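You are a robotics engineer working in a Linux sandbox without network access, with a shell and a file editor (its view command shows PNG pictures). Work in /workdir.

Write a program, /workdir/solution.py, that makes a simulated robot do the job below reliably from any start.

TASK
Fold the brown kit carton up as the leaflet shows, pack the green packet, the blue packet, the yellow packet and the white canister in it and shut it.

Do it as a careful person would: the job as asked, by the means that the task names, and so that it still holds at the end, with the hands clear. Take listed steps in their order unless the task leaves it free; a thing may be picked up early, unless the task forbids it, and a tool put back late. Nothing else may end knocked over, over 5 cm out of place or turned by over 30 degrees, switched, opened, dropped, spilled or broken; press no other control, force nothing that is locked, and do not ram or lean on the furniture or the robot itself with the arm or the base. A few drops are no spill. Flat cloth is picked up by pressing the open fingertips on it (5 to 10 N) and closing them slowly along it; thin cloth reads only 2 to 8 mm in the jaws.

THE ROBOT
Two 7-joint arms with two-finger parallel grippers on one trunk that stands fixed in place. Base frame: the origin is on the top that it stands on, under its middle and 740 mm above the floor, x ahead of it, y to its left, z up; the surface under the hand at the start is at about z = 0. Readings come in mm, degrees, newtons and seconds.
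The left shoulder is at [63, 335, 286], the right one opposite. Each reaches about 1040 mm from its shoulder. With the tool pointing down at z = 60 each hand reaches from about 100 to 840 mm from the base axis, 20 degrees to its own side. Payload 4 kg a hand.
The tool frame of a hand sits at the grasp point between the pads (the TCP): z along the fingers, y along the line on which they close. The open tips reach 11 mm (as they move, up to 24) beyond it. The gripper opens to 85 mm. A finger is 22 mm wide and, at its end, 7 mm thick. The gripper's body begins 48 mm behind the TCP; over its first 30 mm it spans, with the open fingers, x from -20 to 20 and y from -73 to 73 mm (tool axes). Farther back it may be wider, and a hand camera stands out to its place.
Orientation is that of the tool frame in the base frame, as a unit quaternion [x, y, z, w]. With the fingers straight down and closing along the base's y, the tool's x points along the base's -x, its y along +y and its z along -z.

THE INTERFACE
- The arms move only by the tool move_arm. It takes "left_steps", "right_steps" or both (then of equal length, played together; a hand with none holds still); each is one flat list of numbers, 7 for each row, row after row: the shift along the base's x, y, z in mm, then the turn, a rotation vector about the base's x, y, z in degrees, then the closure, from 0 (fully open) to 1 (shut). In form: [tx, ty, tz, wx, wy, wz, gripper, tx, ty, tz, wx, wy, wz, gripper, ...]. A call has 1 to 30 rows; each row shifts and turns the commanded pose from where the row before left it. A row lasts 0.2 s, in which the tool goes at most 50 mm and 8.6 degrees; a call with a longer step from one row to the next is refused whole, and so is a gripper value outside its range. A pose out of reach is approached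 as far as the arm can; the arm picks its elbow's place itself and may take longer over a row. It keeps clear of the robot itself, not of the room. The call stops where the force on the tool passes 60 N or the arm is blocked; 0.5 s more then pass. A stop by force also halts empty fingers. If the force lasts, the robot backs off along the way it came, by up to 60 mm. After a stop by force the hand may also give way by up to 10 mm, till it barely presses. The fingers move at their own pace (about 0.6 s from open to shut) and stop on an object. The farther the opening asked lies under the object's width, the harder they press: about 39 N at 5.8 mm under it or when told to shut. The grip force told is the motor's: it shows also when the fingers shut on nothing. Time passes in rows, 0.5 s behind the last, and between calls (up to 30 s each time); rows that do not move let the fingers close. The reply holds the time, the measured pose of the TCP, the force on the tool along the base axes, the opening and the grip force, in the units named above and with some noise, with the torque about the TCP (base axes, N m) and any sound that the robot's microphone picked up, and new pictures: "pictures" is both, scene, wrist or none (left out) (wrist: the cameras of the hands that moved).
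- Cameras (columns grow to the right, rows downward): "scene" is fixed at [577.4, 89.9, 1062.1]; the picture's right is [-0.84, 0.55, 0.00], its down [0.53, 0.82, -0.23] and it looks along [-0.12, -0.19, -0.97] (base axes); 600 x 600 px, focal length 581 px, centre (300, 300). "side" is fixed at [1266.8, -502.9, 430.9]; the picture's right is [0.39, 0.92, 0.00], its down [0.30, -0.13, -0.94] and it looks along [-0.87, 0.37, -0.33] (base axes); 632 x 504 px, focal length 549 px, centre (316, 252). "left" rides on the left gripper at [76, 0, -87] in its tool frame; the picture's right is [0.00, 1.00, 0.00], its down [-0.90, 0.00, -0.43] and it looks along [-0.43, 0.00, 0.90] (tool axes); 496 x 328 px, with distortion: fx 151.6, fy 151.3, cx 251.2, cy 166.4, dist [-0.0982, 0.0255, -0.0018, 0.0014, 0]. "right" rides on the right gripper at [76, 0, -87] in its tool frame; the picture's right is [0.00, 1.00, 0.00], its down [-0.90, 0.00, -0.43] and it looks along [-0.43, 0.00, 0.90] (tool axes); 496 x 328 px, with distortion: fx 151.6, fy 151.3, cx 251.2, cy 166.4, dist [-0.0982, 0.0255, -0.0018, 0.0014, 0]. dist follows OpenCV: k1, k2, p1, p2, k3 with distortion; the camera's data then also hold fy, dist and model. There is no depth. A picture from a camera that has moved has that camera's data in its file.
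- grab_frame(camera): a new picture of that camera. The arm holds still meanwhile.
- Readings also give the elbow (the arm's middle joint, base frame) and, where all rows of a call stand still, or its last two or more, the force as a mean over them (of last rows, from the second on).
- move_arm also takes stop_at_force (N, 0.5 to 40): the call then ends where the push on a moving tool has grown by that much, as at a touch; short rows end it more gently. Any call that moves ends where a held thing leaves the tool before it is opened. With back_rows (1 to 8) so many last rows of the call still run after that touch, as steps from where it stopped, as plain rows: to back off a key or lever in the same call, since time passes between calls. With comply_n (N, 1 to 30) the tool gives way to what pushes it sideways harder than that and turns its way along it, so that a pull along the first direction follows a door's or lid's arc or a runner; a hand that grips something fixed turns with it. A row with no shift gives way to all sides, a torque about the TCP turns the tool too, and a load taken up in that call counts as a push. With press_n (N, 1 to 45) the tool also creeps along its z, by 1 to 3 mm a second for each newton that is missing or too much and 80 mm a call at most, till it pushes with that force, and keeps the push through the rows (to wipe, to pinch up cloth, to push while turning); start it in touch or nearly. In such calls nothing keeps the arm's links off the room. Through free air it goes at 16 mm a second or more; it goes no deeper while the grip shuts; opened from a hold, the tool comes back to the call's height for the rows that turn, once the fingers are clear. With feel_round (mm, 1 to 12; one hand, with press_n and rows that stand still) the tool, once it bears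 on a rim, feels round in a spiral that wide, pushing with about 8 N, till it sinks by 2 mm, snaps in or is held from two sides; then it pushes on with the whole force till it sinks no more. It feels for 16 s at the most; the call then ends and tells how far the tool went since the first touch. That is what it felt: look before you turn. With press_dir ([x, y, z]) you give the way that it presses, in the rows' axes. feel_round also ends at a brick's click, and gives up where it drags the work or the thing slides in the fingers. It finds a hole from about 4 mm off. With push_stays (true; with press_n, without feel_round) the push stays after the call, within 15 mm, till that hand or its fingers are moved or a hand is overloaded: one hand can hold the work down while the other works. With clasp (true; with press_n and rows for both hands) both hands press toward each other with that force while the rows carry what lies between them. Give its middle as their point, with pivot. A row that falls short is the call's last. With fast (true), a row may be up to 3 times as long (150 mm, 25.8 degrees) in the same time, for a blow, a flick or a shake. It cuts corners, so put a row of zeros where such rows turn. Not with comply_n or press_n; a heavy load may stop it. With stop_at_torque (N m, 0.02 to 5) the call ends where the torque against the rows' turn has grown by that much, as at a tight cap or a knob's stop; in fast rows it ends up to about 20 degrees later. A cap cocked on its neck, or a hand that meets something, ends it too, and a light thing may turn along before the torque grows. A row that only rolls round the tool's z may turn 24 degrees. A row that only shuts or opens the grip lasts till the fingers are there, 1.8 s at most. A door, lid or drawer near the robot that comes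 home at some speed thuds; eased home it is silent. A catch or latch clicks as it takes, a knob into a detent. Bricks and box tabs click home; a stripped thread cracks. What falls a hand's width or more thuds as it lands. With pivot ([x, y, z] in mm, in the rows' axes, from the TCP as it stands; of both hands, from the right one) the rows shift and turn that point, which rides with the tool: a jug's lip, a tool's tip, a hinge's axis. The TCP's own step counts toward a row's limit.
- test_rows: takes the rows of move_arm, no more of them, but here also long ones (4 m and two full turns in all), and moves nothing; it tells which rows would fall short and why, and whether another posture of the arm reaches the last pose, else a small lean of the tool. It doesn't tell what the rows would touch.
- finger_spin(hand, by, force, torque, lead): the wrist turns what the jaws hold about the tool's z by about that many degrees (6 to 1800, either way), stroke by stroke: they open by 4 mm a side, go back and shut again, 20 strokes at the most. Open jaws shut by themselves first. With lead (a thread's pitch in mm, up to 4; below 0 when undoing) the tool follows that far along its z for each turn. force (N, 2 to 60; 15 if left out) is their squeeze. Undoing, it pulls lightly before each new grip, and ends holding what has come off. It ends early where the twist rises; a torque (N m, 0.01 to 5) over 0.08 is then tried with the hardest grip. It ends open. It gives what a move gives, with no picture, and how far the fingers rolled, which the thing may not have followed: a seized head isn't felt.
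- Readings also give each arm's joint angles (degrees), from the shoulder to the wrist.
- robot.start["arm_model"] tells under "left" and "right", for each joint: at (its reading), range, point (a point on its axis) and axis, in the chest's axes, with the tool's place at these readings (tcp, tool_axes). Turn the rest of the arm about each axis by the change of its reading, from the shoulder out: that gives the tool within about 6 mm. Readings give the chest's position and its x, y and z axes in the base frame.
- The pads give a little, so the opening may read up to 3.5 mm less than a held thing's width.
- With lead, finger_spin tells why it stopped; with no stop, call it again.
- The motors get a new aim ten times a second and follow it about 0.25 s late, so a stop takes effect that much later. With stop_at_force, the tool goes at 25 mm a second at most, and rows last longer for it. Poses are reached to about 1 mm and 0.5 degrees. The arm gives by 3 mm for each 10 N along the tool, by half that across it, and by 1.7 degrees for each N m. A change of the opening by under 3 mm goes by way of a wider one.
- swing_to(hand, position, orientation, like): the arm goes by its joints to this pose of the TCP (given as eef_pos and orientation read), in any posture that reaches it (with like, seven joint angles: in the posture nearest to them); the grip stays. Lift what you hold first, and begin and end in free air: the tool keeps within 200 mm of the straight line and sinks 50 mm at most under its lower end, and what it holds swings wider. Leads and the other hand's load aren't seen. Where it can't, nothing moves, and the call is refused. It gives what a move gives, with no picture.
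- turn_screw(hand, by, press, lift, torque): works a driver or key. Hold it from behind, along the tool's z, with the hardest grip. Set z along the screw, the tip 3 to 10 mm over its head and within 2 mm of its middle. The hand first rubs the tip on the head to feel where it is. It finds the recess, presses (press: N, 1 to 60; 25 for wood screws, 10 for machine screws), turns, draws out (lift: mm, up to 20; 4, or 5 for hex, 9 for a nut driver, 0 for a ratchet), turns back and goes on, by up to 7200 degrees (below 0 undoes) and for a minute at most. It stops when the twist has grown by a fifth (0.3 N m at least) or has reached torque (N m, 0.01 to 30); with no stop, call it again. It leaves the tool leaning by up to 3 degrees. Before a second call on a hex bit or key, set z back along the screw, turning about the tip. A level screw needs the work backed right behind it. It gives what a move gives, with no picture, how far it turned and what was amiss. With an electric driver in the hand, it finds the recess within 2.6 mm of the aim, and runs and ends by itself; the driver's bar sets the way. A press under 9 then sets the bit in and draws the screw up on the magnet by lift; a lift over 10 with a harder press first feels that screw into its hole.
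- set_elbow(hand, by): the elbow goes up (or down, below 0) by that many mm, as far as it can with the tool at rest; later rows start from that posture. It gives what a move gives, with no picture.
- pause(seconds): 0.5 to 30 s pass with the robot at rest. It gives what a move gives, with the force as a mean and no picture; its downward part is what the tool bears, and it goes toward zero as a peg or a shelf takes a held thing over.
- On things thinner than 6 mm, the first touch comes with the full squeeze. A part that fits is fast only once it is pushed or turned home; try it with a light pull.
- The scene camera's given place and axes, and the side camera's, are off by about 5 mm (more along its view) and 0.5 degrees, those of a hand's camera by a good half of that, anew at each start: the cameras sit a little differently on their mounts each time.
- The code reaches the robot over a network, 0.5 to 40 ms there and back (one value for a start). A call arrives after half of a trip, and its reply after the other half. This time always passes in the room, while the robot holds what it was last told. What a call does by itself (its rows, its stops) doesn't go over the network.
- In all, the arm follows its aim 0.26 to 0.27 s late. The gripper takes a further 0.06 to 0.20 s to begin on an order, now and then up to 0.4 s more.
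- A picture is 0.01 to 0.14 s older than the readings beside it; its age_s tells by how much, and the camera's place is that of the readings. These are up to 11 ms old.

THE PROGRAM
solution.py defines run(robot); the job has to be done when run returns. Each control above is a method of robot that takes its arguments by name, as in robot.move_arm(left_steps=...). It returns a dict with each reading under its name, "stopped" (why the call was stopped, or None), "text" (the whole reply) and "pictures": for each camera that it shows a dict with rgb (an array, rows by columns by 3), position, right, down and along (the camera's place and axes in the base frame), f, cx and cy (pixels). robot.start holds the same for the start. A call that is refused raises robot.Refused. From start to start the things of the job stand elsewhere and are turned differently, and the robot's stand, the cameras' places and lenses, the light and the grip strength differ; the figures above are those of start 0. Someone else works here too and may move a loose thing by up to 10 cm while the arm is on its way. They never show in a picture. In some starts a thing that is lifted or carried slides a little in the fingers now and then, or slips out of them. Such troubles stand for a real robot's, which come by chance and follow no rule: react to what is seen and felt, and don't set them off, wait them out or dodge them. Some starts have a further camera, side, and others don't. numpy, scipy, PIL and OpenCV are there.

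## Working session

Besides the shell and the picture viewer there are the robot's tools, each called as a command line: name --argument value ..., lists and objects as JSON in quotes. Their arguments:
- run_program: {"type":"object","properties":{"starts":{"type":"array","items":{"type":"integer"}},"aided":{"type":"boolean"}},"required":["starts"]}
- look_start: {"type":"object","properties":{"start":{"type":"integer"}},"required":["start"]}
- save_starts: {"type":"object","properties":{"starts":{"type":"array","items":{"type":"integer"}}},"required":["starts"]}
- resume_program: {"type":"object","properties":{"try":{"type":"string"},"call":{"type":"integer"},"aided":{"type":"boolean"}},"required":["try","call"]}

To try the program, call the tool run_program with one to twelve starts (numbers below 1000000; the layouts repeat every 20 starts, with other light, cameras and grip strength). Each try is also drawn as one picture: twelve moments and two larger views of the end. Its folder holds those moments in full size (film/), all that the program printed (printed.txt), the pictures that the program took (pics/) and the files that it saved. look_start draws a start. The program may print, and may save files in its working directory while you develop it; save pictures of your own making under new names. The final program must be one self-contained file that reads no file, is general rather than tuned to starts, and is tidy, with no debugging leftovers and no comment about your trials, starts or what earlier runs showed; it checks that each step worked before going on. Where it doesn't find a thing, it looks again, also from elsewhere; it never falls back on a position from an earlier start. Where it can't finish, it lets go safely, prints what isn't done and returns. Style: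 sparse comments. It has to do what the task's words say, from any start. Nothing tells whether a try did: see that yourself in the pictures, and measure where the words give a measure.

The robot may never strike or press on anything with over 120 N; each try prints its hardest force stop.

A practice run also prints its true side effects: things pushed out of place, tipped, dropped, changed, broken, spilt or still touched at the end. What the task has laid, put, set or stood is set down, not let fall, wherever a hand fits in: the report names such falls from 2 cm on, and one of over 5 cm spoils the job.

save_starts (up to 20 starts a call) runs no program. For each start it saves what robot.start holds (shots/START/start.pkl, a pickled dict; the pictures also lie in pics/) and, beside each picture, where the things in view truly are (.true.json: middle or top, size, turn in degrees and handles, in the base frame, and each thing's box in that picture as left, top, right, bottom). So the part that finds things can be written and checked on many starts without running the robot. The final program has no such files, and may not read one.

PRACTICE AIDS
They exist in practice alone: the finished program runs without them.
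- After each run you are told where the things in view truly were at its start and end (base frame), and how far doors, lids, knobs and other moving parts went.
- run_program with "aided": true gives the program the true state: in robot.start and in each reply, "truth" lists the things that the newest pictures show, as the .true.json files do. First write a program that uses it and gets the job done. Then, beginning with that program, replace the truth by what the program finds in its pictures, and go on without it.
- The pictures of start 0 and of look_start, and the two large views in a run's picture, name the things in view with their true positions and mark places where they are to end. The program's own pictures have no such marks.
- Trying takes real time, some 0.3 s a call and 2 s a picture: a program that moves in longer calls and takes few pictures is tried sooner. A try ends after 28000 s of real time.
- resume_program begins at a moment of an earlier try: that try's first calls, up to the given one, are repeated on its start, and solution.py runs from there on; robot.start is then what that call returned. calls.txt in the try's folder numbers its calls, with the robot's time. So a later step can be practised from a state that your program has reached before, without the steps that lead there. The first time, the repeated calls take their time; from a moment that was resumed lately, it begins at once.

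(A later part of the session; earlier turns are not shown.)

```bash
cd /workdir; ls; wc -l src/*.py dev/*.py; cat tmp/a.py
```

```text
dev
pics
runs
shots
solution.py
src
start0
tmp
   185 src/p1_geo.py
   188 src/p2_arm.py
   361 src/p3_see.py
   254 src/p4_paths.py
   171 src/p5_move.py
   697 src/p6_job.py
     8 dev/build.py
   116 dev/dbg.py
    26 dev/e1.py
    20 dev/e10.py
    16 dev/e11.py
    32 dev/e12.py
    26 dev/e13.py
    15 dev/e14.py
    24 dev/e2.py
    18 dev/e3.py
     4 dev/e4.py
    28 dev/e5.py
     5 dev/e6.py
     9 dev/e7.py
    15 dev/e8.py
    24 dev/e9.py
     6 dev/ed.py
    84 dev/kin.py
    12 dev/lay.py
   103 dev/lib0.py
    17 dev/mk.py
    20 dev/off.py
   122 dev/prim.py
    11 dev/ts.py
    16 dev/ts2.py
    31 dev/tst.py
    30 dev/tv.py
    16 dev/tv2.py
    26 dev/viz.py
    32 dev/x1.py
  2768 total
import sys; sys.path.insert(0,'/workdir/dev')
from off import *
j=load(49,0,4); a=j.planner.arms['left']; q0=vec(-71.8, 26.9, 30.1, 116.9, 131.0, -25.3, 57.7)
ob=np.vstack([j.obstacles(),j.hands.balls('right')])
for b in (40,70,100,15):
    t=time.time(); r=j.planner.route('left',q0,a.poised(b,330,375),ob); q=np.vstack([np.linspace(x,y,30) for x,y in zip(r,r[1:])]); bl=a.balls(q)
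    print(b,len(r),r[1],j.planner.room(bl,ob).min().round(),(bl[...,2]-RADII).min().round(),'%.2fs'%(time.time()-t))
for s in (18,1,3,17,5):
    j=load(49,s,9); R={}; t=time.time()
    p=j.best_station(LID_STAGE,list(LID_STEPS),R)[0]; print(s,p,{str(k[0]):round(v) for k,v in R.items() if k[1:]==tuple(p)},'%.0fs'%(time.time()-t))
for s in (0,10,11,3):
    j=load(49,s,1); R={}; t=time.time()
    p=j.best_station(TRAY_STAGE,list(TRAY_STEPS),R)[0]; print(s,p,[round(v) for k,v in R.items() if k[1:]==tuple(p)],'%.0fs'%(time.time()-t))
```

```bash
cd /workdir; cat src/p1_geo.py src/p2_arm.py
```

```text
"""Fold the kit carton up, pack the three packets and the canister in it and shut it.

Lengths are in mm and angles in degrees. The carton's frame lies in the middle of its base,
with x toward the front wall and z up.
"""
import itertools
import re
from collections import namedtuple

import cv2
import numpy as np
from scipy.optimize import least_squares
from scipy.spatial.transform import Rotation

X, Y, Z = np.eye(3)
HANDS = ("left", "right")
SIGNS = (1, -1)


class Setback(Exception):
    """A step did not work, and may be tried again."""


class GiveUp(Exception):
    """The job cannot be finished."""


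# ---------------------------------------------------------------- geometry

def vec(*values):
    return np.array(values, float)


def sin(deg):
    return np.sin(np.radians(deg))


def cos(deg):
    return np.cos(np.radians(deg))


def atan(y, x):
    return np.degrees(np.arctan2(y, x))


def wrap(deg):
    return (deg + 180) % 360 - 180


def norm(v):
    return np.linalg.norm(v, axis=-1)


def turn(axis, deg):
    """Rotation about a unit axis; deg may be an array."""
    k = np.cross(np.eye(3), axis)
    deg = np.asarray(deg, float)[..., None, None]
    return np.eye(3) + sin(deg) * k + (1 - cos(deg)) * (k @ k)


def pose(rotation, point):
    T = np.eye(4)
    T[:3, :3], T[:3, 3] = rotation, point
    return T


def shift(offset):
    return pose(np.eye(3), offset)


def about(point, axis, deg):
    rotation = turn(axis, deg)
    return pose(rotation, point - rotation @ point)


def on_table(x, y, yaw):
    return pose(turn(Z, yaw), (x, y, 0))


def apply(T, points):
    return np.asarray(points, float) @ T[:3, :3].T + T[:3, 3]


def at_height(points, z):
    return np.column_stack([np.asarray(points, float)[:, :2], np.full(len(points), z)])


def rectangle(x0, x1, y0, y1):
    return vec((x0, y0), (x1, y0), (x1, y1), (x0, y1))


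def hull(points):
    return cv2.convexHull(np.asarray(points, np.float32)[:, :2].copy())[:, 0].astype(float)


def outside(polygon, points):
    """Distance of points from a convex, anticlockwise polygon; negative inside."""
    along = np.roll(polygon, -1, 0) - polygon
    d = np.asarray(points, float)[..., None, :2] - polygon
    t = np.clip((d * along).sum(-1) / (along * along).sum(-1), 0, 1)
    within = (along[:, 0] * d[..., 1] - along[:, 1] * d[..., 0] >= 0).all(-1)
    return np.where(within, -1, 1) * norm(d - t[..., None] * along).min(-1)


# ---------------------------------------------------------------- the carton and the things

CARD, CREASE_Z, WALL = 3.1, 1.6, 49.2
Panel = namedtuple("Panel", "parent crease out outline")


def cut_blank():
    def across(*half):
        return list(half) + [(x, -y) for x, y in half[::-1]]

    panels = {
        "base": (None, (0, 0), X, across((71.5, 91.5), (-71.5, 91.5))),
        "front": ("base", (71.5, 0), X, across((120.7, 93), (71.5, 93))),
        "top": ("front", (120.7, 0), X, across((127.5, 90), (120.7, 90))),
        "inner": ("top", (127.5, 0), X, across((175, 38), (178, 39), (178, 67), (175, 68), (175, 87), (127.5, 90))),
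        "back": ("base", (-71.5, 0), -X, across((-71.5, 93), (-120.6, 93))),
        "lid": ("back", (-120.6, 0), -X, across((-120.6, 87), (-254, 87))),
        "flap": ("lid", (-254, 0), -X, across((-254, 82), (-294.5, 70))),
    }
    wing = (-126.5, 87), (-130, 97), (-138, 106), (-150, 115.5), (-171.5, 127), (-231, 127.5), (-245.5, 87)
    for s in SIGNS:
        panels["side", s] = ("base", (0, s * 91.5), s * Y, rectangle(-68.3, 68.3, s * 91.5, s * 140.7))
        panels["wing", s] = ("lid", (-203, s * 87), s * Y, [(x, s * y) for x, y in wing])
        for end, tip in ((1, 126), (-1, 123.7)):
            ear = (68.3, 95.5), (tip, 95.5), (tip, 128.5), (tip - 18, 138), (68.3, 138)
            panels["ear", end, s] = (("side", s), (end * 68.3, s * 117), end * X, [(end * x, s * y) for x, y in ear])
    return {name: Panel(parent, vec(*crease, CREASE_Z), out, vec(*outline))
            for name, (parent, crease, out, outline) in panels.items()}


PANELS = cut_blank()


class Carton:
    """Where the carton lies and how far each crease is bent."""

    def __init__(self, place, bends=()):
        self.place = vec(*place)
        self.bends = {**dict.fromkeys(PANELS, 0.0), **dict(bends)}
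        self.frame = on_table(*place)

    def moved(self, place):
        return Carton(place, self.bends)

    def bent(self, bends):
        return Carton(self.place, {**self.bends, **bends})

    def panel_frames(self):
        frames = {None: self.frame}
        for name, p in PANELS.items():
            frames[name] = frames[p.parent] @ about(p.crease, (p.out[1], -p.out[0], 0), self.bends[name])
        return frames

    def slabs(self):
        """For each panel, the corners of its lower and its upper face."""
        frames = self.panel_frames()
        return {name: np.stack([apply(frames[name], at_height(p.outline, z)) for z in (0.1, CARD)])
                for name, p in PANELS.items()}

    def corners(self):
        return np.vstack([slab[1] for slab in self.slabs().values()])


THING_HEIGHT = 18
Thing = namedtuple("Thing", "length width slot")
THINGS = {
    "green packet": Thing(54, 38, (-30, 29)),
    "blue packet": Thing(54, 38, (-30, -29)),
    "yellow packet": Thing(45, 30, (27, 29)),
    "white canister": Thing(30, 30, (27, -29)),
}

# The leaflet is a slanted board on a stand; it faces its frame's -y.
BOARD = vec((-210, -96, 0), (210, -96, 0), (210, 45, 265), (-210, 45, 265))
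STAND = rectangle(-210, 210, -96, 96)


def leaflet_distance(leaflet, points):
    x, y, z = np.moveaxis(apply(np.linalg.inv(leaflet), points), -1, 0)
    faces = np.stack([np.abs(x) - 210, -0.883 * (y + 96) + 0.470 * z, y - 96, z - 265], -1)
    return np.where(faces.max(-1) > 0, norm(np.maximum(faces, 0)), faces.max(-1))


# ---------------------------------------------------------------- the arms

UPPER_ARM, FOREARM, HAND = 421.0, 314.4, 311.0
TIP = 24.0
SWIVELS = vec(0, 25, -25, 50, -50)
HAND_BALLS = vec(
    (0, 0, 10, 14), (0, 25, -30, 18), (0, -25, -30, 18), (0, 45, -60, 25), (0, -45, -60, 25), (0, 0, -90, 42),
    (0, 0, -140, 46), (0, 0, -195, 48), (0, 0, -250, 52), (78, 0, -90, 24), (58, 28, -152, 22), (58, -28, -152, 22),
    (-48, 0, -115, 26))
FOREARM_AT, UPPER_ARM_AT = np.linspace(0, 1, 7)[:, None], np.linspace(0.14, 0.82, 6)[:, None]
RADII = np.r_[HAND_BALLS[:, 3], [62] * len(FOREARM_AT), [64] * len(UPPER_ARM_AT)]
JOINT_LOW, JOINT_HIGH = vec(-175, -126, -175, 8, -175, -117, -175), vec(175, 126, 175, 145, 175, 117, 175)
MAST = vec(*[(0, 0, z, max(50, 20 + 0.25 * z)) for z in (30, 100, 180, 280, 400, 550, 700)])


def upright(camera_side):
    """Tool axes with the fingers straight down."""
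    return np.column_stack([camera_side, np.cross(-Z, camera_side), -Z])


class Arm:
    """A shoulder-elbow-wrist arm. Its angles q are the joint readings with like signs on both sides."""

    def __init__(self, start, hand):
        self.side = 1 if hand == "left" else -1
        self.signs = vec(-self.side, 1, self.side, 1, self.side, 1, self.side)
        joints = vec(*start["arm_model"][hand]["point"]) + start["chest position"]
        self.shoulder = vec(*joints[0, :2], joints[1, 2])
        self.column = vec(*[(*self.shoulder[:2], z, 55) for z in np.linspace(30, self.shoulder[2], 5)])

    def solve(self, T, swivel):
        """Angles for poses T with the third joint at swivel; NaN where they are out of reach."""
        R = T[..., :3, :3]
        d = T[..., :3, 3] - HAND * R[..., 2] - self.shoulder
        with np.errstate(invalid="ignore"):
            q4 = np.degrees(np.arccos((norm(d) ** 2 - UPPER_ARM ** 2 - FOREARM ** 2) / (2 * UPPER_ARM * FOREARM)))
            aside = FOREARM * sin(q4) * sin(swivel)
            ahead = np.sqrt(norm(d[..., :2]) ** 2 - aside ** 2)
        q1 = wrap(atan(d[..., 1], d[..., 0]) - atan(aside, ahead))
        q2 = atan(ahead, d[..., 2]) - atan(FOREARM * sin(q4) * cos(swivel), UPPER_ARM + FOREARM * cos(q4))
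        W = np.swapaxes(turn(Z, q1) @ turn(Y, q2) @ turn(Z, swivel) @ turn(Y, q4), -1, -2) @ R
        wrist = (atan(W[..., 1, 2], W[..., 0, 2]), atan(norm(W[..., :2, 2]), W[..., 2, 2]),
                 atan(-W[..., 2, 1], W[..., 2, 0]))
        return np.stack(np.broadcast_arrays(q1, q2, swivel, q4, *wrist), -1)

    def links(self, q):
        """Elbow, wrist, tool point and tool axes."""
        q = np.moveaxis(q, -1, 0)
        upper = turn(Z, q[0]) @ turn(Y, q[1])
        fore = upper @ turn(Z, q[2]) @ turn(Y, q[3])
        axes = fore @ turn(Z, q[4]) @ turn(Y, q[5]) @ turn(Z, q[6] + 180)
        elbow = self.shoulder + UPPER_ARM * upper[..., 2]
        wrist = elbow + FOREARM * fore[..., 2]
        return elbow, wrist, wrist + HAND * axes[..., 2], axes

    def balls(self, q):
        return self.balls_on(*self.links(q))

    def balls_on(self, elbow, wrist, point, axes):
        """Centres of the balls that stand for hand, forearm and upper arm."""
        elbow, wrist, point = elbow[..., None, :], wrist[..., None, :], point[..., None, :]
        return np.concatenate([point + HAND_BALLS[:, :3] @ np.swapaxes(axes, -1, -2),
                               wrist + FOREARM_AT * (elbow - wrist),
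                               elbow + UPPER_ARM_AT * (self.shoulder - elbow)], -2)

    def tool_pose(self, q):
        _, _, point, axes = self.links(q)
        return pose(axes, point)

    def poised(self, bearing, radius, z, roll=0):
        """Angles with the tool pointing down, at a bearing from the shoulder."""
        out = turn(Z, bearing) @ X
        q = self.solve(pose(upright(out), self.shoulder * (1, 1, 0) + radius * out + z * Z), 0)
        return np.r_[q[:6], roll]


def joint_margin(q):
    return (np.minimum(q - JOINT_LOW, JOINT_HIGH - q) * (1, 1, 1, 1.5, 1, 1, 1)).min(-1)


def ball_gap(a, radii_a, b, radii_b):
    squares = (a * a).sum(-1)[..., :, None] + (b * b).sum(-1)[..., None, :] - 2 * a @ np.swapaxes(b, -1, -2)
    return (np.sqrt(np.maximum(squares, 0)) - radii_a[:, None] - radii_b).min((-1, -2))


Way = namedtuple("Way", "score hand index q")


class Planner:
    """Rates paths by their room: degrees from the joint limits or mm from obstacles, whichever is less."""

    ENOUGH = 28

    def __init__(self, start):
        self.arms = {hand: Arm(start, hand) for hand in HANDS}
        self.fixed = np.vstack([MAST] + [arm.column for arm in self.arms.values()])
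        self.leaflet, self.floor = None, 0
        self.chance = np.random.default_rng(0)

    def room(self, balls, obstacles=None):
        room = ball_gap(balls[..., :-2, :], RADII[:-2], self.fixed[:, :3], self.fixed[:, 3])
        if obstacles is not None:
            room = np.minimum(room, ball_gap(balls, RADII, obstacles[:, :3], obstacles[:, 3]))
        if self.leaflet is not None:
            room = np.minimum(room, (leaflet_distance(self.leaflet, balls) - RADII).min(-1) - 10)
        return room

    def rate(self, hand, paths, obstacles=None):
        """Score, angles and balls of each path (an array of poses) in its best posture."""
        arm = self.arms[hand]
        q = arm.solve(paths[:, None], SWIVELS[:, None])
        balls = arm.balls(q)
        room = np.min([joint_margin(q), 1.3 * q[..., 5], self.room(balls, obstacles)], 0)
        room = np.nan_to_num(room, nan=-99).min(-1)
        room[(np.abs(np.diff(q, axis=2)) > 150).any((2, 3))] = -99
        score = np.minimum(room, self.ENOUGH) - 0.05 * np.abs(SWIVELS) + 0.02 * arm.side * -SWIVELS
        best = np.arange(len(paths)), score.argmax(1)
        return score[best], q[best], balls[best]

    def one_hand(self, paths, obstacles, cost=0):
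        ways = []
        for hand in HANDS:
            score, q, _ = self.rate(hand, paths, obstacles[hand])
            score = score - cost - 0.02 * np.nan_to_num(np.abs(q[:, :, [0, 6]]).max(1).sum(-1))
            ways.append(Way(score.max(), hand, score.argmax(), q[score.argmax()]))
        return max(ways, key=lambda way: way.score)

    def two_hands(self, holds, works, together, costs):
        """The best pair of a holding and a working path; together lists the keys that are held at one time."""
        pairs = []
        for holder, worker in (HANDS, HANDS[::-1]):
            (hold_score, hold_q, a), (work_score, work_q, b) = self.rate(holder, holds), self.rate(worker, works)
            score = np.minimum.outer(hold_score, work_score)
            i, j = np.nonzero(score >= 0)
            if len(i):
                gap = ball_gap(a[:, together[0]][i], RADII, b[:, together[1]][j], RADII).min(1)
                score[i, j] = np.minimum(score[i, j], 1.5 * gap + 12)
            i, j = np.unravel_index((score - costs[holder]).argmax(), score.shape)
            pairs.append((Way(score[i, j] - costs[holder][i, j], holder, i, hold_q[i]),
                          Way(score[i, j], worker, j, work_q[j])))
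        return max(pairs, key=lambda pair: pair[0].score)

    def route(self, hand, start, goal, obstacles):
        """Postures through which the arm swings clear of everything from start to goal."""
        arm = self.arms[hand]

        def room(q):
            balls = arm.balls(q)
            return np.minimum(self.room(balls, obstacles), (balls[..., 2] - RADII).min(-1) - self.floor)

        def legs(a, b):
            """The cost of straight swings, and the least room on them. Near its ends a route may be tight."""
            q = np.linspace(*np.broadcast_arrays(a, b), 32)
            had = room(q)
            wanted = np.min([room(end) + 0.5 * np.abs(q - end).max(-1) for end in (start, goal)], 0)
            lack = np.maximum(0, np.minimum(wanted, 40) - had - 2).max(0)
            return lack + 0.005 * np.abs(q[-1] - q[0]).max(-1) + 0.5, had.min(0)

        cost, least = legs(start, goal)
        routes = [(cost, least, [])]
        if cost > 2:
            stops = self.stops_between(arm, start, goal)
            stops = stops[room(stops) > 25]
            (out, out_room), (home, home_room) = legs(start, stops), legs(stops, goal)
            routes += zip(out + home, np.minimum(out_room, home_room), stops[:, None])
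            if min(route[0] for route in routes) > 4 and len(stops):
                i, j = vec(*itertools.product(out.argsort()[:10], home.argsort()[:10])).astype(int).T
                cost, least = legs(stops[i], stops[j])
                routes += zip(out[i] + cost + home[j], np.min([out_room[i], least, home_room[j]], 0),
                              zip(stops[i], stops[j]))
        _, least, stops = min(routes, key=lambda route: route[0])
        if least < min(room(start), room(goal), 10) - 10:
            raise Setback("the arm has no free way")
        return [start, *stops, goal]

    def stops_between(self, arm, start, goal):
        """Postures to try on the way: over both ends, drawn in toward the shoulder, and some at random."""
        stops = []
        for q in (start, goal):
            for offset in itertools.product((0, -90, 90), (0, -90, 90), (110, 230)):
                stop = arm.solve(shift(offset) @ arm.tool_pose(q), q[2])
                stops.append(stop if q[5] > 0 else np.r_[stop[:4], wrap(stop[4] + 180), -stop[5], wrap(stop[6] + 180)])
            stops += [arm.poised(q[0] + aside, 330, z, q[6]) for aside in (0, 30, -30) for z in (300, 450)]
        scatter = self.chance.normal(0, 1, (80, 7)) * (25, 25, 25, 25, 25, 30, 25)
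        stops = np.vstack([stops, np.linspace(start, goal, len(scatter)) + scatter])
        return stops[np.nan_to_num(joint_margin(stops)) > 5]
```

```bash
cd /workdir; cat src/p4_paths.py src/p5_move.py
```

```text
# ---------------------------------------------------------------- how the hands meet the carton

Aim = namedtuple("Aim", "T gap")
HOVER = 110


def finger_reach(gap):
    return np.sqrt(57.5 ** 2 - (0.502 * gap - 5.7) ** 2) - 33


def aim(point, axes, gap=0.0, ahead=0.0):
    """The tool pose that puts the middle of the fingertips, or a spot ahead of it, at a point."""
    return Aim(pose(axes, point - axes @ vec(ahead, 0, finger_reach(gap))), gap)


def lean(toward, deg):
    return turn(np.cross(Z, toward), deg)


def poses(aims):
    return np.stack([a.T for a in aims])


class Press:
    """Shut fingertips that hold the card down, leaning away from the other hand."""

    def __init__(self, spot, toward, tilt, flip):
        self.spot, self.flip = spot, flip
        self.axes = lean(toward, tilt) @ upright(flip * toward)
        self.keys = [self.at(HOVER), self.at(0)]

    def at(self, z):
        return aim(vec(*self.spot, z), self.axes, ahead=11 * self.flip)


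def presses(spot, away):
    return [Press(spot, turn(Z, skew) @ away, tilt, flip)
            for skew, tilt in ((0, 22), (35, 22), (-35, 22), (0, 10)) for flip in SIGNS]


class Edge:
    """Shut fingertips that work a panel with their narrow face, placed from its crease."""

    def __init__(self, name, length, flip, tilt=20, aside=0):
        self.name, self.length, self.flip, self.tilt = name, length, flip, tilt
        self.out = PANELS[name].out
        self.crease = PANELS[name].crease * (1, 1, 0) + aside * Y

    def at(self, out, z, tilt=0):
        axes = lean(self.out, tilt) @ upright(self.flip * self.out)
        return aim(self.crease + out * self.out + z * Z, axes, ahead=-11 * self.flip)

    def ramp(self, bite, radius):
        """Get under the edge of a loosened panel and lift it to 60 degrees, sliding in to the radius."""
        r = self.length
        path = [self.at(r + 10, 12), self.at(r + 10, 3), self.at(r + 6, -0.5), self.at(r, -0.5)]
        path += [self.at(r - bite, -0.5)] * 2
        for a in np.arange(0, 61, 3 if r > 80 else 5)[1:]:
            tilt = min(self.tilt, 0.8 * np.degrees(np.arcsin(min(1, r * sin(a) / 22))))
            d = np.interp(a, (25, 60), (r - bite, radius))
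            path.append(self.at(d * cos(a), d * sin(a) - 0.5, tilt))
        return path

    def behind(self, radius, angle, tilt, height=CREASE_Z):
        """Against the outer face of a panel that stands at this angle on a crease at this height."""
        return self.at(radius * cos(angle) + 1.5 * sin(angle), height + radius * sin(angle) - 1.5 * cos(angle), tilt)


class Fold(Edge):
    """Bends one short panel past the angle that it is to keep."""

    def __init__(self, name, length, flip, peak, tilt=20):
        super().__init__(name, length, flip, tilt)
        radius = length - (14 if length > 45 else 10)
        self.push = [self.behind(radius, a, tilt * np.clip((160 - a) / 60, 0, 1)) for a in np.linspace(70, peak, 9)]
        self.path = self.ramp(6, radius) + self.push
        self.leave = [self.at(-5, 35), self.at(10, 60, tilt / 2), self.at(15, HOVER, tilt)]
        self.keys = [self.at(length + 10, HOVER), self.path[3], self.push[0], self.push[-1], self.leave[-1]]


class Roll(Edge):
    """Raises the front wall with all that hangs on it, and pushes the inner wall over."""

    def __init__(self, flip):
        super().__init__("front", 103.5, flip, 25)
        self.path = self.ramp(8, 85) + [self.at(85 * cos(a), CREASE_Z + 85 * sin(a), 25) for a in range(65, 96, 5)]
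        self.push = [self.at(-3 - 35 * sin(b) + 1.5 * cos(b), 50.8 + 35 * cos(b) + 1.5 * sin(b),
                             25 * min(1, (130 - b) / 60)) for b in range(15, 76, 15)]
        self.leave = [self.at(-30, 70, 25), self.at(0, 100, 25), self.at(45, HOVER + 10, 25)]
        self.keys = [self.at(113, HOVER), self.path[3], self.path[18], self.path[-1], self.push[-1], self.leave[-1]]


class Lid(Edge):
    """Raises back wall and lid from below, pushes the lid over and then backs the wall."""

    def __init__(self, flip, aside=0):
        super().__init__("back", 223, flip, 25, aside)
        self.path = [self.at(245, 30, 25)] * 2
        for a in range(10, 91, 5):
            r = np.interp(a, (10, 50), (190, 168))
            self.path.append(self.at(r * cos(a), CREASE_Z + r * sin(a), 25))
        self.push = [self.behind(np.interp(b, (10, 60), (112, 72)), 90 + b, 25, 50.7) for b in (*range(10, 61, 10), 65)]
        self.keys = [self.at(245, 190, 25), self.path[0], self.path[10], self.path[-1], self.push[-1],
                     self.at(0, 35, 7), self.at(20, HOVER, 7)]


class EarJaws:
    """Open jaws: one finger swings an ear inward, and both then squeeze it against its side wall."""

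    def __init__(self, end, side, flip):
        axes, gap = upright(flip * X), 48

        def swing(a, z=13.5):
            along, inward = vec(end * cos(a), -side * sin(a), 0), vec(-end * sin(a), -side * cos(a), 0)
            corner = vec(end * 68.3, side * 92.5, z) + (44 if a > 0 else 38) * along - 1.5 * inward
            return aim(corner + vec(end * 11, side * (gap / 2 + 7 * np.clip((100 - a) / 20, 0, 1)), 0), axes, gap)

        def pinch(width, z=12):
            return aim(vec(end * 41, side * (93 - width / 2), z), axes, width)

        self.path = [swing(-40, 80)] + [swing(-40)] * 2 + [swing(a) for a in np.linspace(-20, 130, 16)]
        self.path += [pinch(38)] * 2 + [pinch(23)] * 3
        self.leave = [pinch(38)] * 3 + [pinch(38, HOVER)]
        self.keys = [swing(-40, HOVER), swing(-40), swing(90), pinch(23), self.leave[-1]]


class WallJaws:
    """Jaws astride the front wall, closing along the carton's x."""

    def __init__(self, flip, y=0, aside=0):
        self.y, self.axes = y, lean(Y, aside) @ upright(flip * Y)
        self.sink = 11 * abs(sin(aside))
        self.keys = [self.at(68, HOVER, 40), self.at(68, 28, 40)]

    def at(self, x, z, gap, tilt=0):
        return aim(vec(x, self.y, z + self.sink), lean(X, tilt) @ self.axes, gap)


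class Lock(WallJaws):
    """Pinches the inner wall against the front wall and drags it down until its tabs click into their slots."""

    def __init__(self, flip):
        super().__init__(flip)
        self.over = [self.inner(x, z, 55, 20) for x, z in ((145, 74), (72, 73), (39, 59.5))]
        self.down = [self.inner(38, 53.5, 55, 20), self.inner(37.5, 49, 40, 20), self.inner(37.5, 41, 40, 20),
                     self.squeeze(34, 10, 30)]
        self.deep = [self.squeeze(36, 0, 18), self.squeeze(34, -5, 12), self.squeeze(28, -10, 12)]
        self.pinch = [Aim(self.squeeze(width, tilt, z).T, 0)
                      for width, tilt, z in ((17.5, -15, 12), (15, -10, 13), (12, -5, 14), (9.5, 0, 16))]
        self.keys = [self.inner(145, HOVER + 20, 55, 20), self.over[0], self.down[0], self.down[-1], self.pinch[0]]

    def inner(self, x, z, gap, tilt):
        return self.at(x + gap / 2 * cos(tilt), z - gap / 2 * sin(tilt), gap, tilt)

    def squeeze(self, gap, tilt, z):
        outer = 73.5 + 0.5 * max(0, -(min(50, z + 35) - z) * sin(tilt) / cos(tilt))
        return self.inner(outer - gap * cos(tilt), z, gap, tilt)


class Tuck(WallJaws):
    """Holds a corner of the front wall, then steers the flap in with one finger and the lid with the other."""

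    LID_CREASE, LID, GAP = vec(-75.5, 50.5), 133.4, 70

    def __init__(self, side, flip, aside):
        super().__init__(flip, side * 45, side * aside)
        self.corner = WallJaws(flip, side * 80, side * 28)
        self.over = [self.corner.at(69, 66, 0), self.corner.at(100, 66, 0), self.corner.at(100, 130, 0),
                     *[self.at(41, 125, self.GAP)] * 3, self.at(41, 105, self.GAP), self.at(40, 92, self.GAP)]
        self.home = [self.at(29, 59, 85, 3), self.at(30, 56, 85), self.at(31, 52.5, 85), self.at(31, 49.5, 85)]
        self.keys = [self.corner.at(69, HOVER + 20, 0), self.corner.at(69, 50, 0),
                     self.over[3], self.over[-1], self.astride(18, 101, 33), self.home[-1]]

    def astride(self, slope, bend, reach):
        """One fingertip on the lid at this slope, the other this far along the flap at this bend."""
        def unit(deg):
            return vec(cos(deg), sin(deg))

        tip = self.LID_CREASE + self.LID * unit(slope) + reach * unit(slope - bend) + 1.5 * unit(slope - bend + 90)
        below = CREASE_Z - (tip - self.LID_CREASE) @ unit(slope + 90)
        tilt = np.degrees(np.arcsin(below / self.GAP)) - slope
        return self.at(*(tip - self.GAP / 2 * unit(-tilt)), self.GAP, tilt)

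    def steer(self, bend):
        return [self.astride(*key) for key in ((24, 72, 29), (23, 86, 32), (21.5, bend - 4, 33), (21, bend, 33),
                                               (19, bend, 33), (17, bend, 31), (14.5, bend - 2, 26), (12, 92, 21))]


class WingJaws:
    """Jaws that pinch an upright wing and so turn lid and back wall about the back wall's crease."""

    def __init__(self, side, flip):
        self.side, self.axes = side, lean(-X, 25) @ upright(-flip * X)
        self.keys = [self.at(0, 55, HOVER), self.at(0, 55), self.at(45, 0), self.at(45, 55, 55), self.at(45, 55, 55)]

    def at(self, angle, gap, lift=0):
        T, _ = aim(vec(-198, self.side * (88.5 + 11.5 * gap / 55), 12 + lift), self.axes, gap)
        return Aim(about(PANELS["back"].crease, Y, angle) @ T, gap)


class Step:
    """The ways in which one hand may hold the carton while the other works on it."""

    def __init__(self, holds, works, together=None):
        self.holds, self.works = holds, works
        self.keys = [np.stack([poses(way.keys) for way in ways]) for ways in (holds, works)]
        self.together = np.transpose(together or [(1, key) for key in range(len(works[0].keys))])
        order = np.add.outer(np.linspace(0, 3, len(holds)), np.linspace(0, 3, len(works)))
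        self.costs = {hand: order for hand in HANDS}

    def plan(self, planner, carton, failed=()):
        """Ways that are like one that has failed are rated lower."""
        costs = {hand: cost.copy() for hand, cost in self.costs.items()}
        for holder, i, j in failed:
            costs[holder][i] += 3
            costs[holder][:, j] += 3
        return planner.two_hands(*[carton.frame @ keys for keys in self.keys], self.together, costs)


def wall_grips():
    return [WallJaws(flip, 0, aside) for aside in (0, 20, -20) for flip in SIGNS]


TRAY_STEPS = {
    "front": Step(presses((-25, 0), -X), [Roll(flip) for flip in SIGNS]),
    "inner": Step(presses((-25, 0), -X), [Lock(flip) for flip in SIGNS],
                  [(1, 0), (1, 1), (1, 2), (1, 3), (0, 3)]),
    **{("side", s): Step(presses((0, -s * 40), -s * Y), [Fold(("side", s), WALL, flip, 149) for flip in SIGNS])
       for s in SIGNS},
    **{("ear", end, s): Step(presses((0, -s * 40), -s * Y), [EarJaws(end, s, flip) for flip in SIGNS])
       for s in SIGNS for end in SIGNS},
}
LID_STEPS = {
    "lid": Step([Tuck(s, flip, aside) for aside in (20, 0) for s in SIGNS for flip in SIGNS],
                [Lid(flip, s * 18) for s in SIGNS for flip in SIGNS],
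                [(1, 0), (1, 1), (1, 2), (1, 3), (1, 4), (0, 4), (2, 4), (3, 4), (3, 6), (4, 5), (5, 5)]),
    "flap": Step(presses((-125, 0), X), [Fold("flap", 40, flip, 95) for flip in SIGNS]),
    **{("wing", s): Step(presses((-203, -s * 42), -s * Y),
                         [Fold(("wing", s), 39.5, flip, 152, tilt) for tilt in (20, 12) for flip in SIGNS])
       for s in SIGNS},
    "pinch": Step(wall_grips(), [WingJaws(s, flip) for flip in SIGNS for s in SIGNS]),
    "back": Step(wall_grips(), [Lid(flip) for flip in SIGNS]),
}

# A stage has its steps, the spots that need the table under them, the spots where fingers come down beside
# the card, and which of the gaps in Job.clearances must be open.
Stage = namedtuple("Stage", "steps support fingers clear")
TRAY_STAGE = Stage(TRAY_STEPS, rectangle(-60, 60, -80, 80),
                   vec((198, 0), *[(x, s * y) for s in SIGNS for x, y in ((0, 162), (108, 174), (-108, 174))]),
                   [0, 1, 2, 6])
LID_STAGE = Stage(LID_STEPS, rectangle(-235, 60, -80, 80),
                  vec((-316, 0), (-328, 0), (-203, 148), (-203, -148), (95, 0)), slice(None))


# ---------------------------------------------------------------- moving

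def other(hand):
    return HANDS[hand == "left"]


def raised(target, by):
    return Aim(shift(by * Z) @ target.T, target.gap)


def between(a, b, share):
    spin = Rotation.from_matrix(b[:3, :3] @ a[:3, :3].T).as_rotvec()
    return pose(Rotation.from_rotvec(share * spin).as_matrix() @ a[:3, :3], a[:3, 3] + share * (b[:3, 3] - a[:3, 3]))


def difference(a, b):
    """Shift and rotation vector from pose a to pose b."""
    return b[:3, 3] - a[:3, 3], np.degrees(Rotation.from_matrix(b[:3, :3] @ a[:3, :3].T).as_rotvec())


class Hands:
    """Drives both arms and keeps the latest readings."""

    def __init__(self, robot, planner):
        self.robot, self.planner = robot, planner
        self.reading = robot.start
        self.aims = {hand: Aim(self.pose(hand), min(85, self.width(hand))) for hand in HANDS}
        self.heard = ""

    def pose(self, hand):
        return pose(Rotation.from_quat(self.reading[hand + "_orientation"]).as_matrix(), self.reading[hand + "_eef_pos"])

    def lag(self, hand):
        return self.pose(hand)[:3, 3] - self.aims[hand].T[:3, 3]

    def force(self, hand):
        return vec(*self.reading[hand + "_force"])

    def width(self, hand):
        return self.reading[hand + "_grip_width"]

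    def angles(self, hand):
        return self.planner.arms[hand].signs * self.reading[hand + "_joint angles"]

    def balls(self, hand):
        T = self.pose(hand)
        links = vec(*self.reading[hand + "_elbow"]), T[:3, 3] - HAND * T[:3, 2], T[:3, 3], T[:3, :3]
        return np.column_stack([self.planner.arms[hand].balls_on(*links), RADII])

    def call(self, control, **arguments):
        try:
            self.reading = {**self.reading, "stopped": None, **getattr(self.robot, control)(**arguments)}
        except self.robot.Refused as refusal:
            raise Setback(f"{control} was refused: {refusal}") from refusal
        if self.reading["stopped"]:
            self.aims = {hand: Aim(self.pose(hand), self.aims[hand].gap) for hand in HANDS}
        self.heard += self.reading["text"]
        return self.reading["stopped"]

    def pause(self, seconds):
        self.call("pause", seconds=seconds)

    def move(self, paths, step=45, settle=2, touch=None):
        """Lead each hand through its aims, in step with the other. With touch (N), tell if it met something."""
        rows = {hand: [self.aims[hand]] for hand in paths}
        for i in range(max(map(len, paths.values()))):
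            legs = {hand: (rows[hand][-1].T, path[min(i, len(path) - 1)]) for hand, path in paths.items()}
            sizes = [norm(vec(*difference(T, goal.T))) / (step, 8) for T, goal in legs.values()]
            count = max(1, int(np.ceil(np.max(sizes))))
            for hand, (T, goal) in legs.items():
                rows[hand] += [Aim(between(T, goal.T, (k + 1) / count), goal.gap) for k in range(count)]
        rows = {hand: row[1:] + row[-1:] * settle for hand, row in rows.items()}
        for first in range(0, max(map(len, rows.values())), 30):
            before, arguments = dict(self.aims), {"stop_at_force": touch} if touch else {}
            for hand, row in rows.items():
                arguments[hand + "_steps"] = steps = []
                for target in row[first:first + 30]:
                    steps += np.r_[np.concatenate(difference(self.aims[hand].T, target.T)), 1 - target.gap / 85].tolist()
                    self.aims[hand] = target
            stopped = self.call("move_arm", **arguments)
            if stopped and "held thing" in stopped:
                row_number = re.search(r"row (\d+)", stopped)
                first += max(0, int(row_number.group(1)) - 3) if row_number else 0
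                return self.move({h: rows[h][first:] if h in rows else [before[h]] for h in HANDS}, step, 0, touch)
            if stopped and touch:
                return True
            if stopped:
                raise Setback(f"the arm was stopped: {stopped}")
            for hand in rows:
                if f"{hand} hand out of reach" in self.reading["text"]:
                    missed = norm(self.lag(hand))
                    self.aims[hand] = Aim(self.pose(hand), self.aims[hand].gap)
                    if missed > 12:
                        raise Setback("the arm fell short")
        return False

    def set_gap(self, hand, gap):
        self.move({hand: [Aim(self.aims[hand].T, gap)]}, settle=3)

    def swing(self, hand, T, q):
        like, orientation = self.planner.arms[hand].signs * q, Rotation.from_matrix(T[:3, :3]).as_quat()
        for _ in range(3):
            stopped = self.call("swing_to", hand=hand, position=T[:3, 3].tolist(), orientation=orientation.tolist(),
                                like=like.tolist())
            if not stopped:
                self.aims[hand] = Aim(T, self.aims[hand].gap)
                return
            if "held thing" not in stopped:
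                break
        raise Setback(f"the arm was stopped: {stopped}")

    def travel(self, hand, q, obstacles, target=None):
        """Swing to a posture through free air, in hops short enough to keep the tool on the planned way."""
        arm = self.planner.arms[hand]

        def hops(a, b):
            points = arm.links(np.linspace(a, b, 9))[2]
            bulge = norm(points - np.linspace(points[0], points[-1], 9)).max()
            sag = min(points[0, 2], points[-1, 2]) - points[:, 2].min()
            return [b] if bulge < 110 and sag < 25 else hops(a, (a + b) / 2) + hops((a + b) / 2, b)

        route = self.planner.route(hand, self.angles(hand), q, np.vstack([obstacles, self.balls(other(hand))]))
        postures = [p for a, b in zip(route, route[1:]) for p in hops(a, b)]
        for p in postures[:-1]:
            self.swing(hand, arm.tool_pose(p), p)
        self.swing(hand, target.T if target else arm.tool_pose(q), q)
        if target and abs(target.gap - self.aims[hand].gap) > 1:
            self.set_gap(hand, target.gap)


class Eyes:
    def __init__(self, hands):
        self.hands = hands
        self.cameras = {name: Camera(name, picture) for name, picture in hands.robot.start["pictures"].items()
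                        if name in CAMERA_DOUBT}

    def look(self, names=None):
        views = []
        for name in names or self.cameras:
            if name in self.cameras:
                self.hands.call("grab_frame", camera=name)
                body = [self.hands.balls(hand)[len(HAND_BALLS) * (hand == name):] for hand in HANDS]
                body = np.vstack(body + [arm.column for arm in self.hands.planner.arms.values()]) + (0, 0, 0, 7)
                body[:, 3] = np.minimum(body[:, 3], 62)
                views.append(View(self.cameras[name], self.hands.reading["pictures"][name], body))
                views[-1].sort_out(self.hands.planner.leaflet)
        return views


class Table:
    """What is known of the table's top: it is convex, and things stand on it."""

    def __init__(self, points):
        self.known = hull(points)
        self.brinks = []

    def doubt(self, points):
        """How far each point lies beyond the known part; infinite past a spot where the table was missed."""
        doubt = np.maximum(0, outside(self.known, points))
        for spot, out in self.brinks:
            doubt[(doubt > 0) & ((points[:, :2] - spot) @ out > -25)] = np.inf
        return doubt

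    def learn(self, spot, there):
        if there:
            self.known = hull(np.vstack([self.known, spot + rectangle(-3, 3, -3, 3)]))
        else:
            slope = outside(self.known, spot + np.eye(2)) - outside(self.known, spot)
            self.brinks.append((spot, slope / norm(slope)))
```

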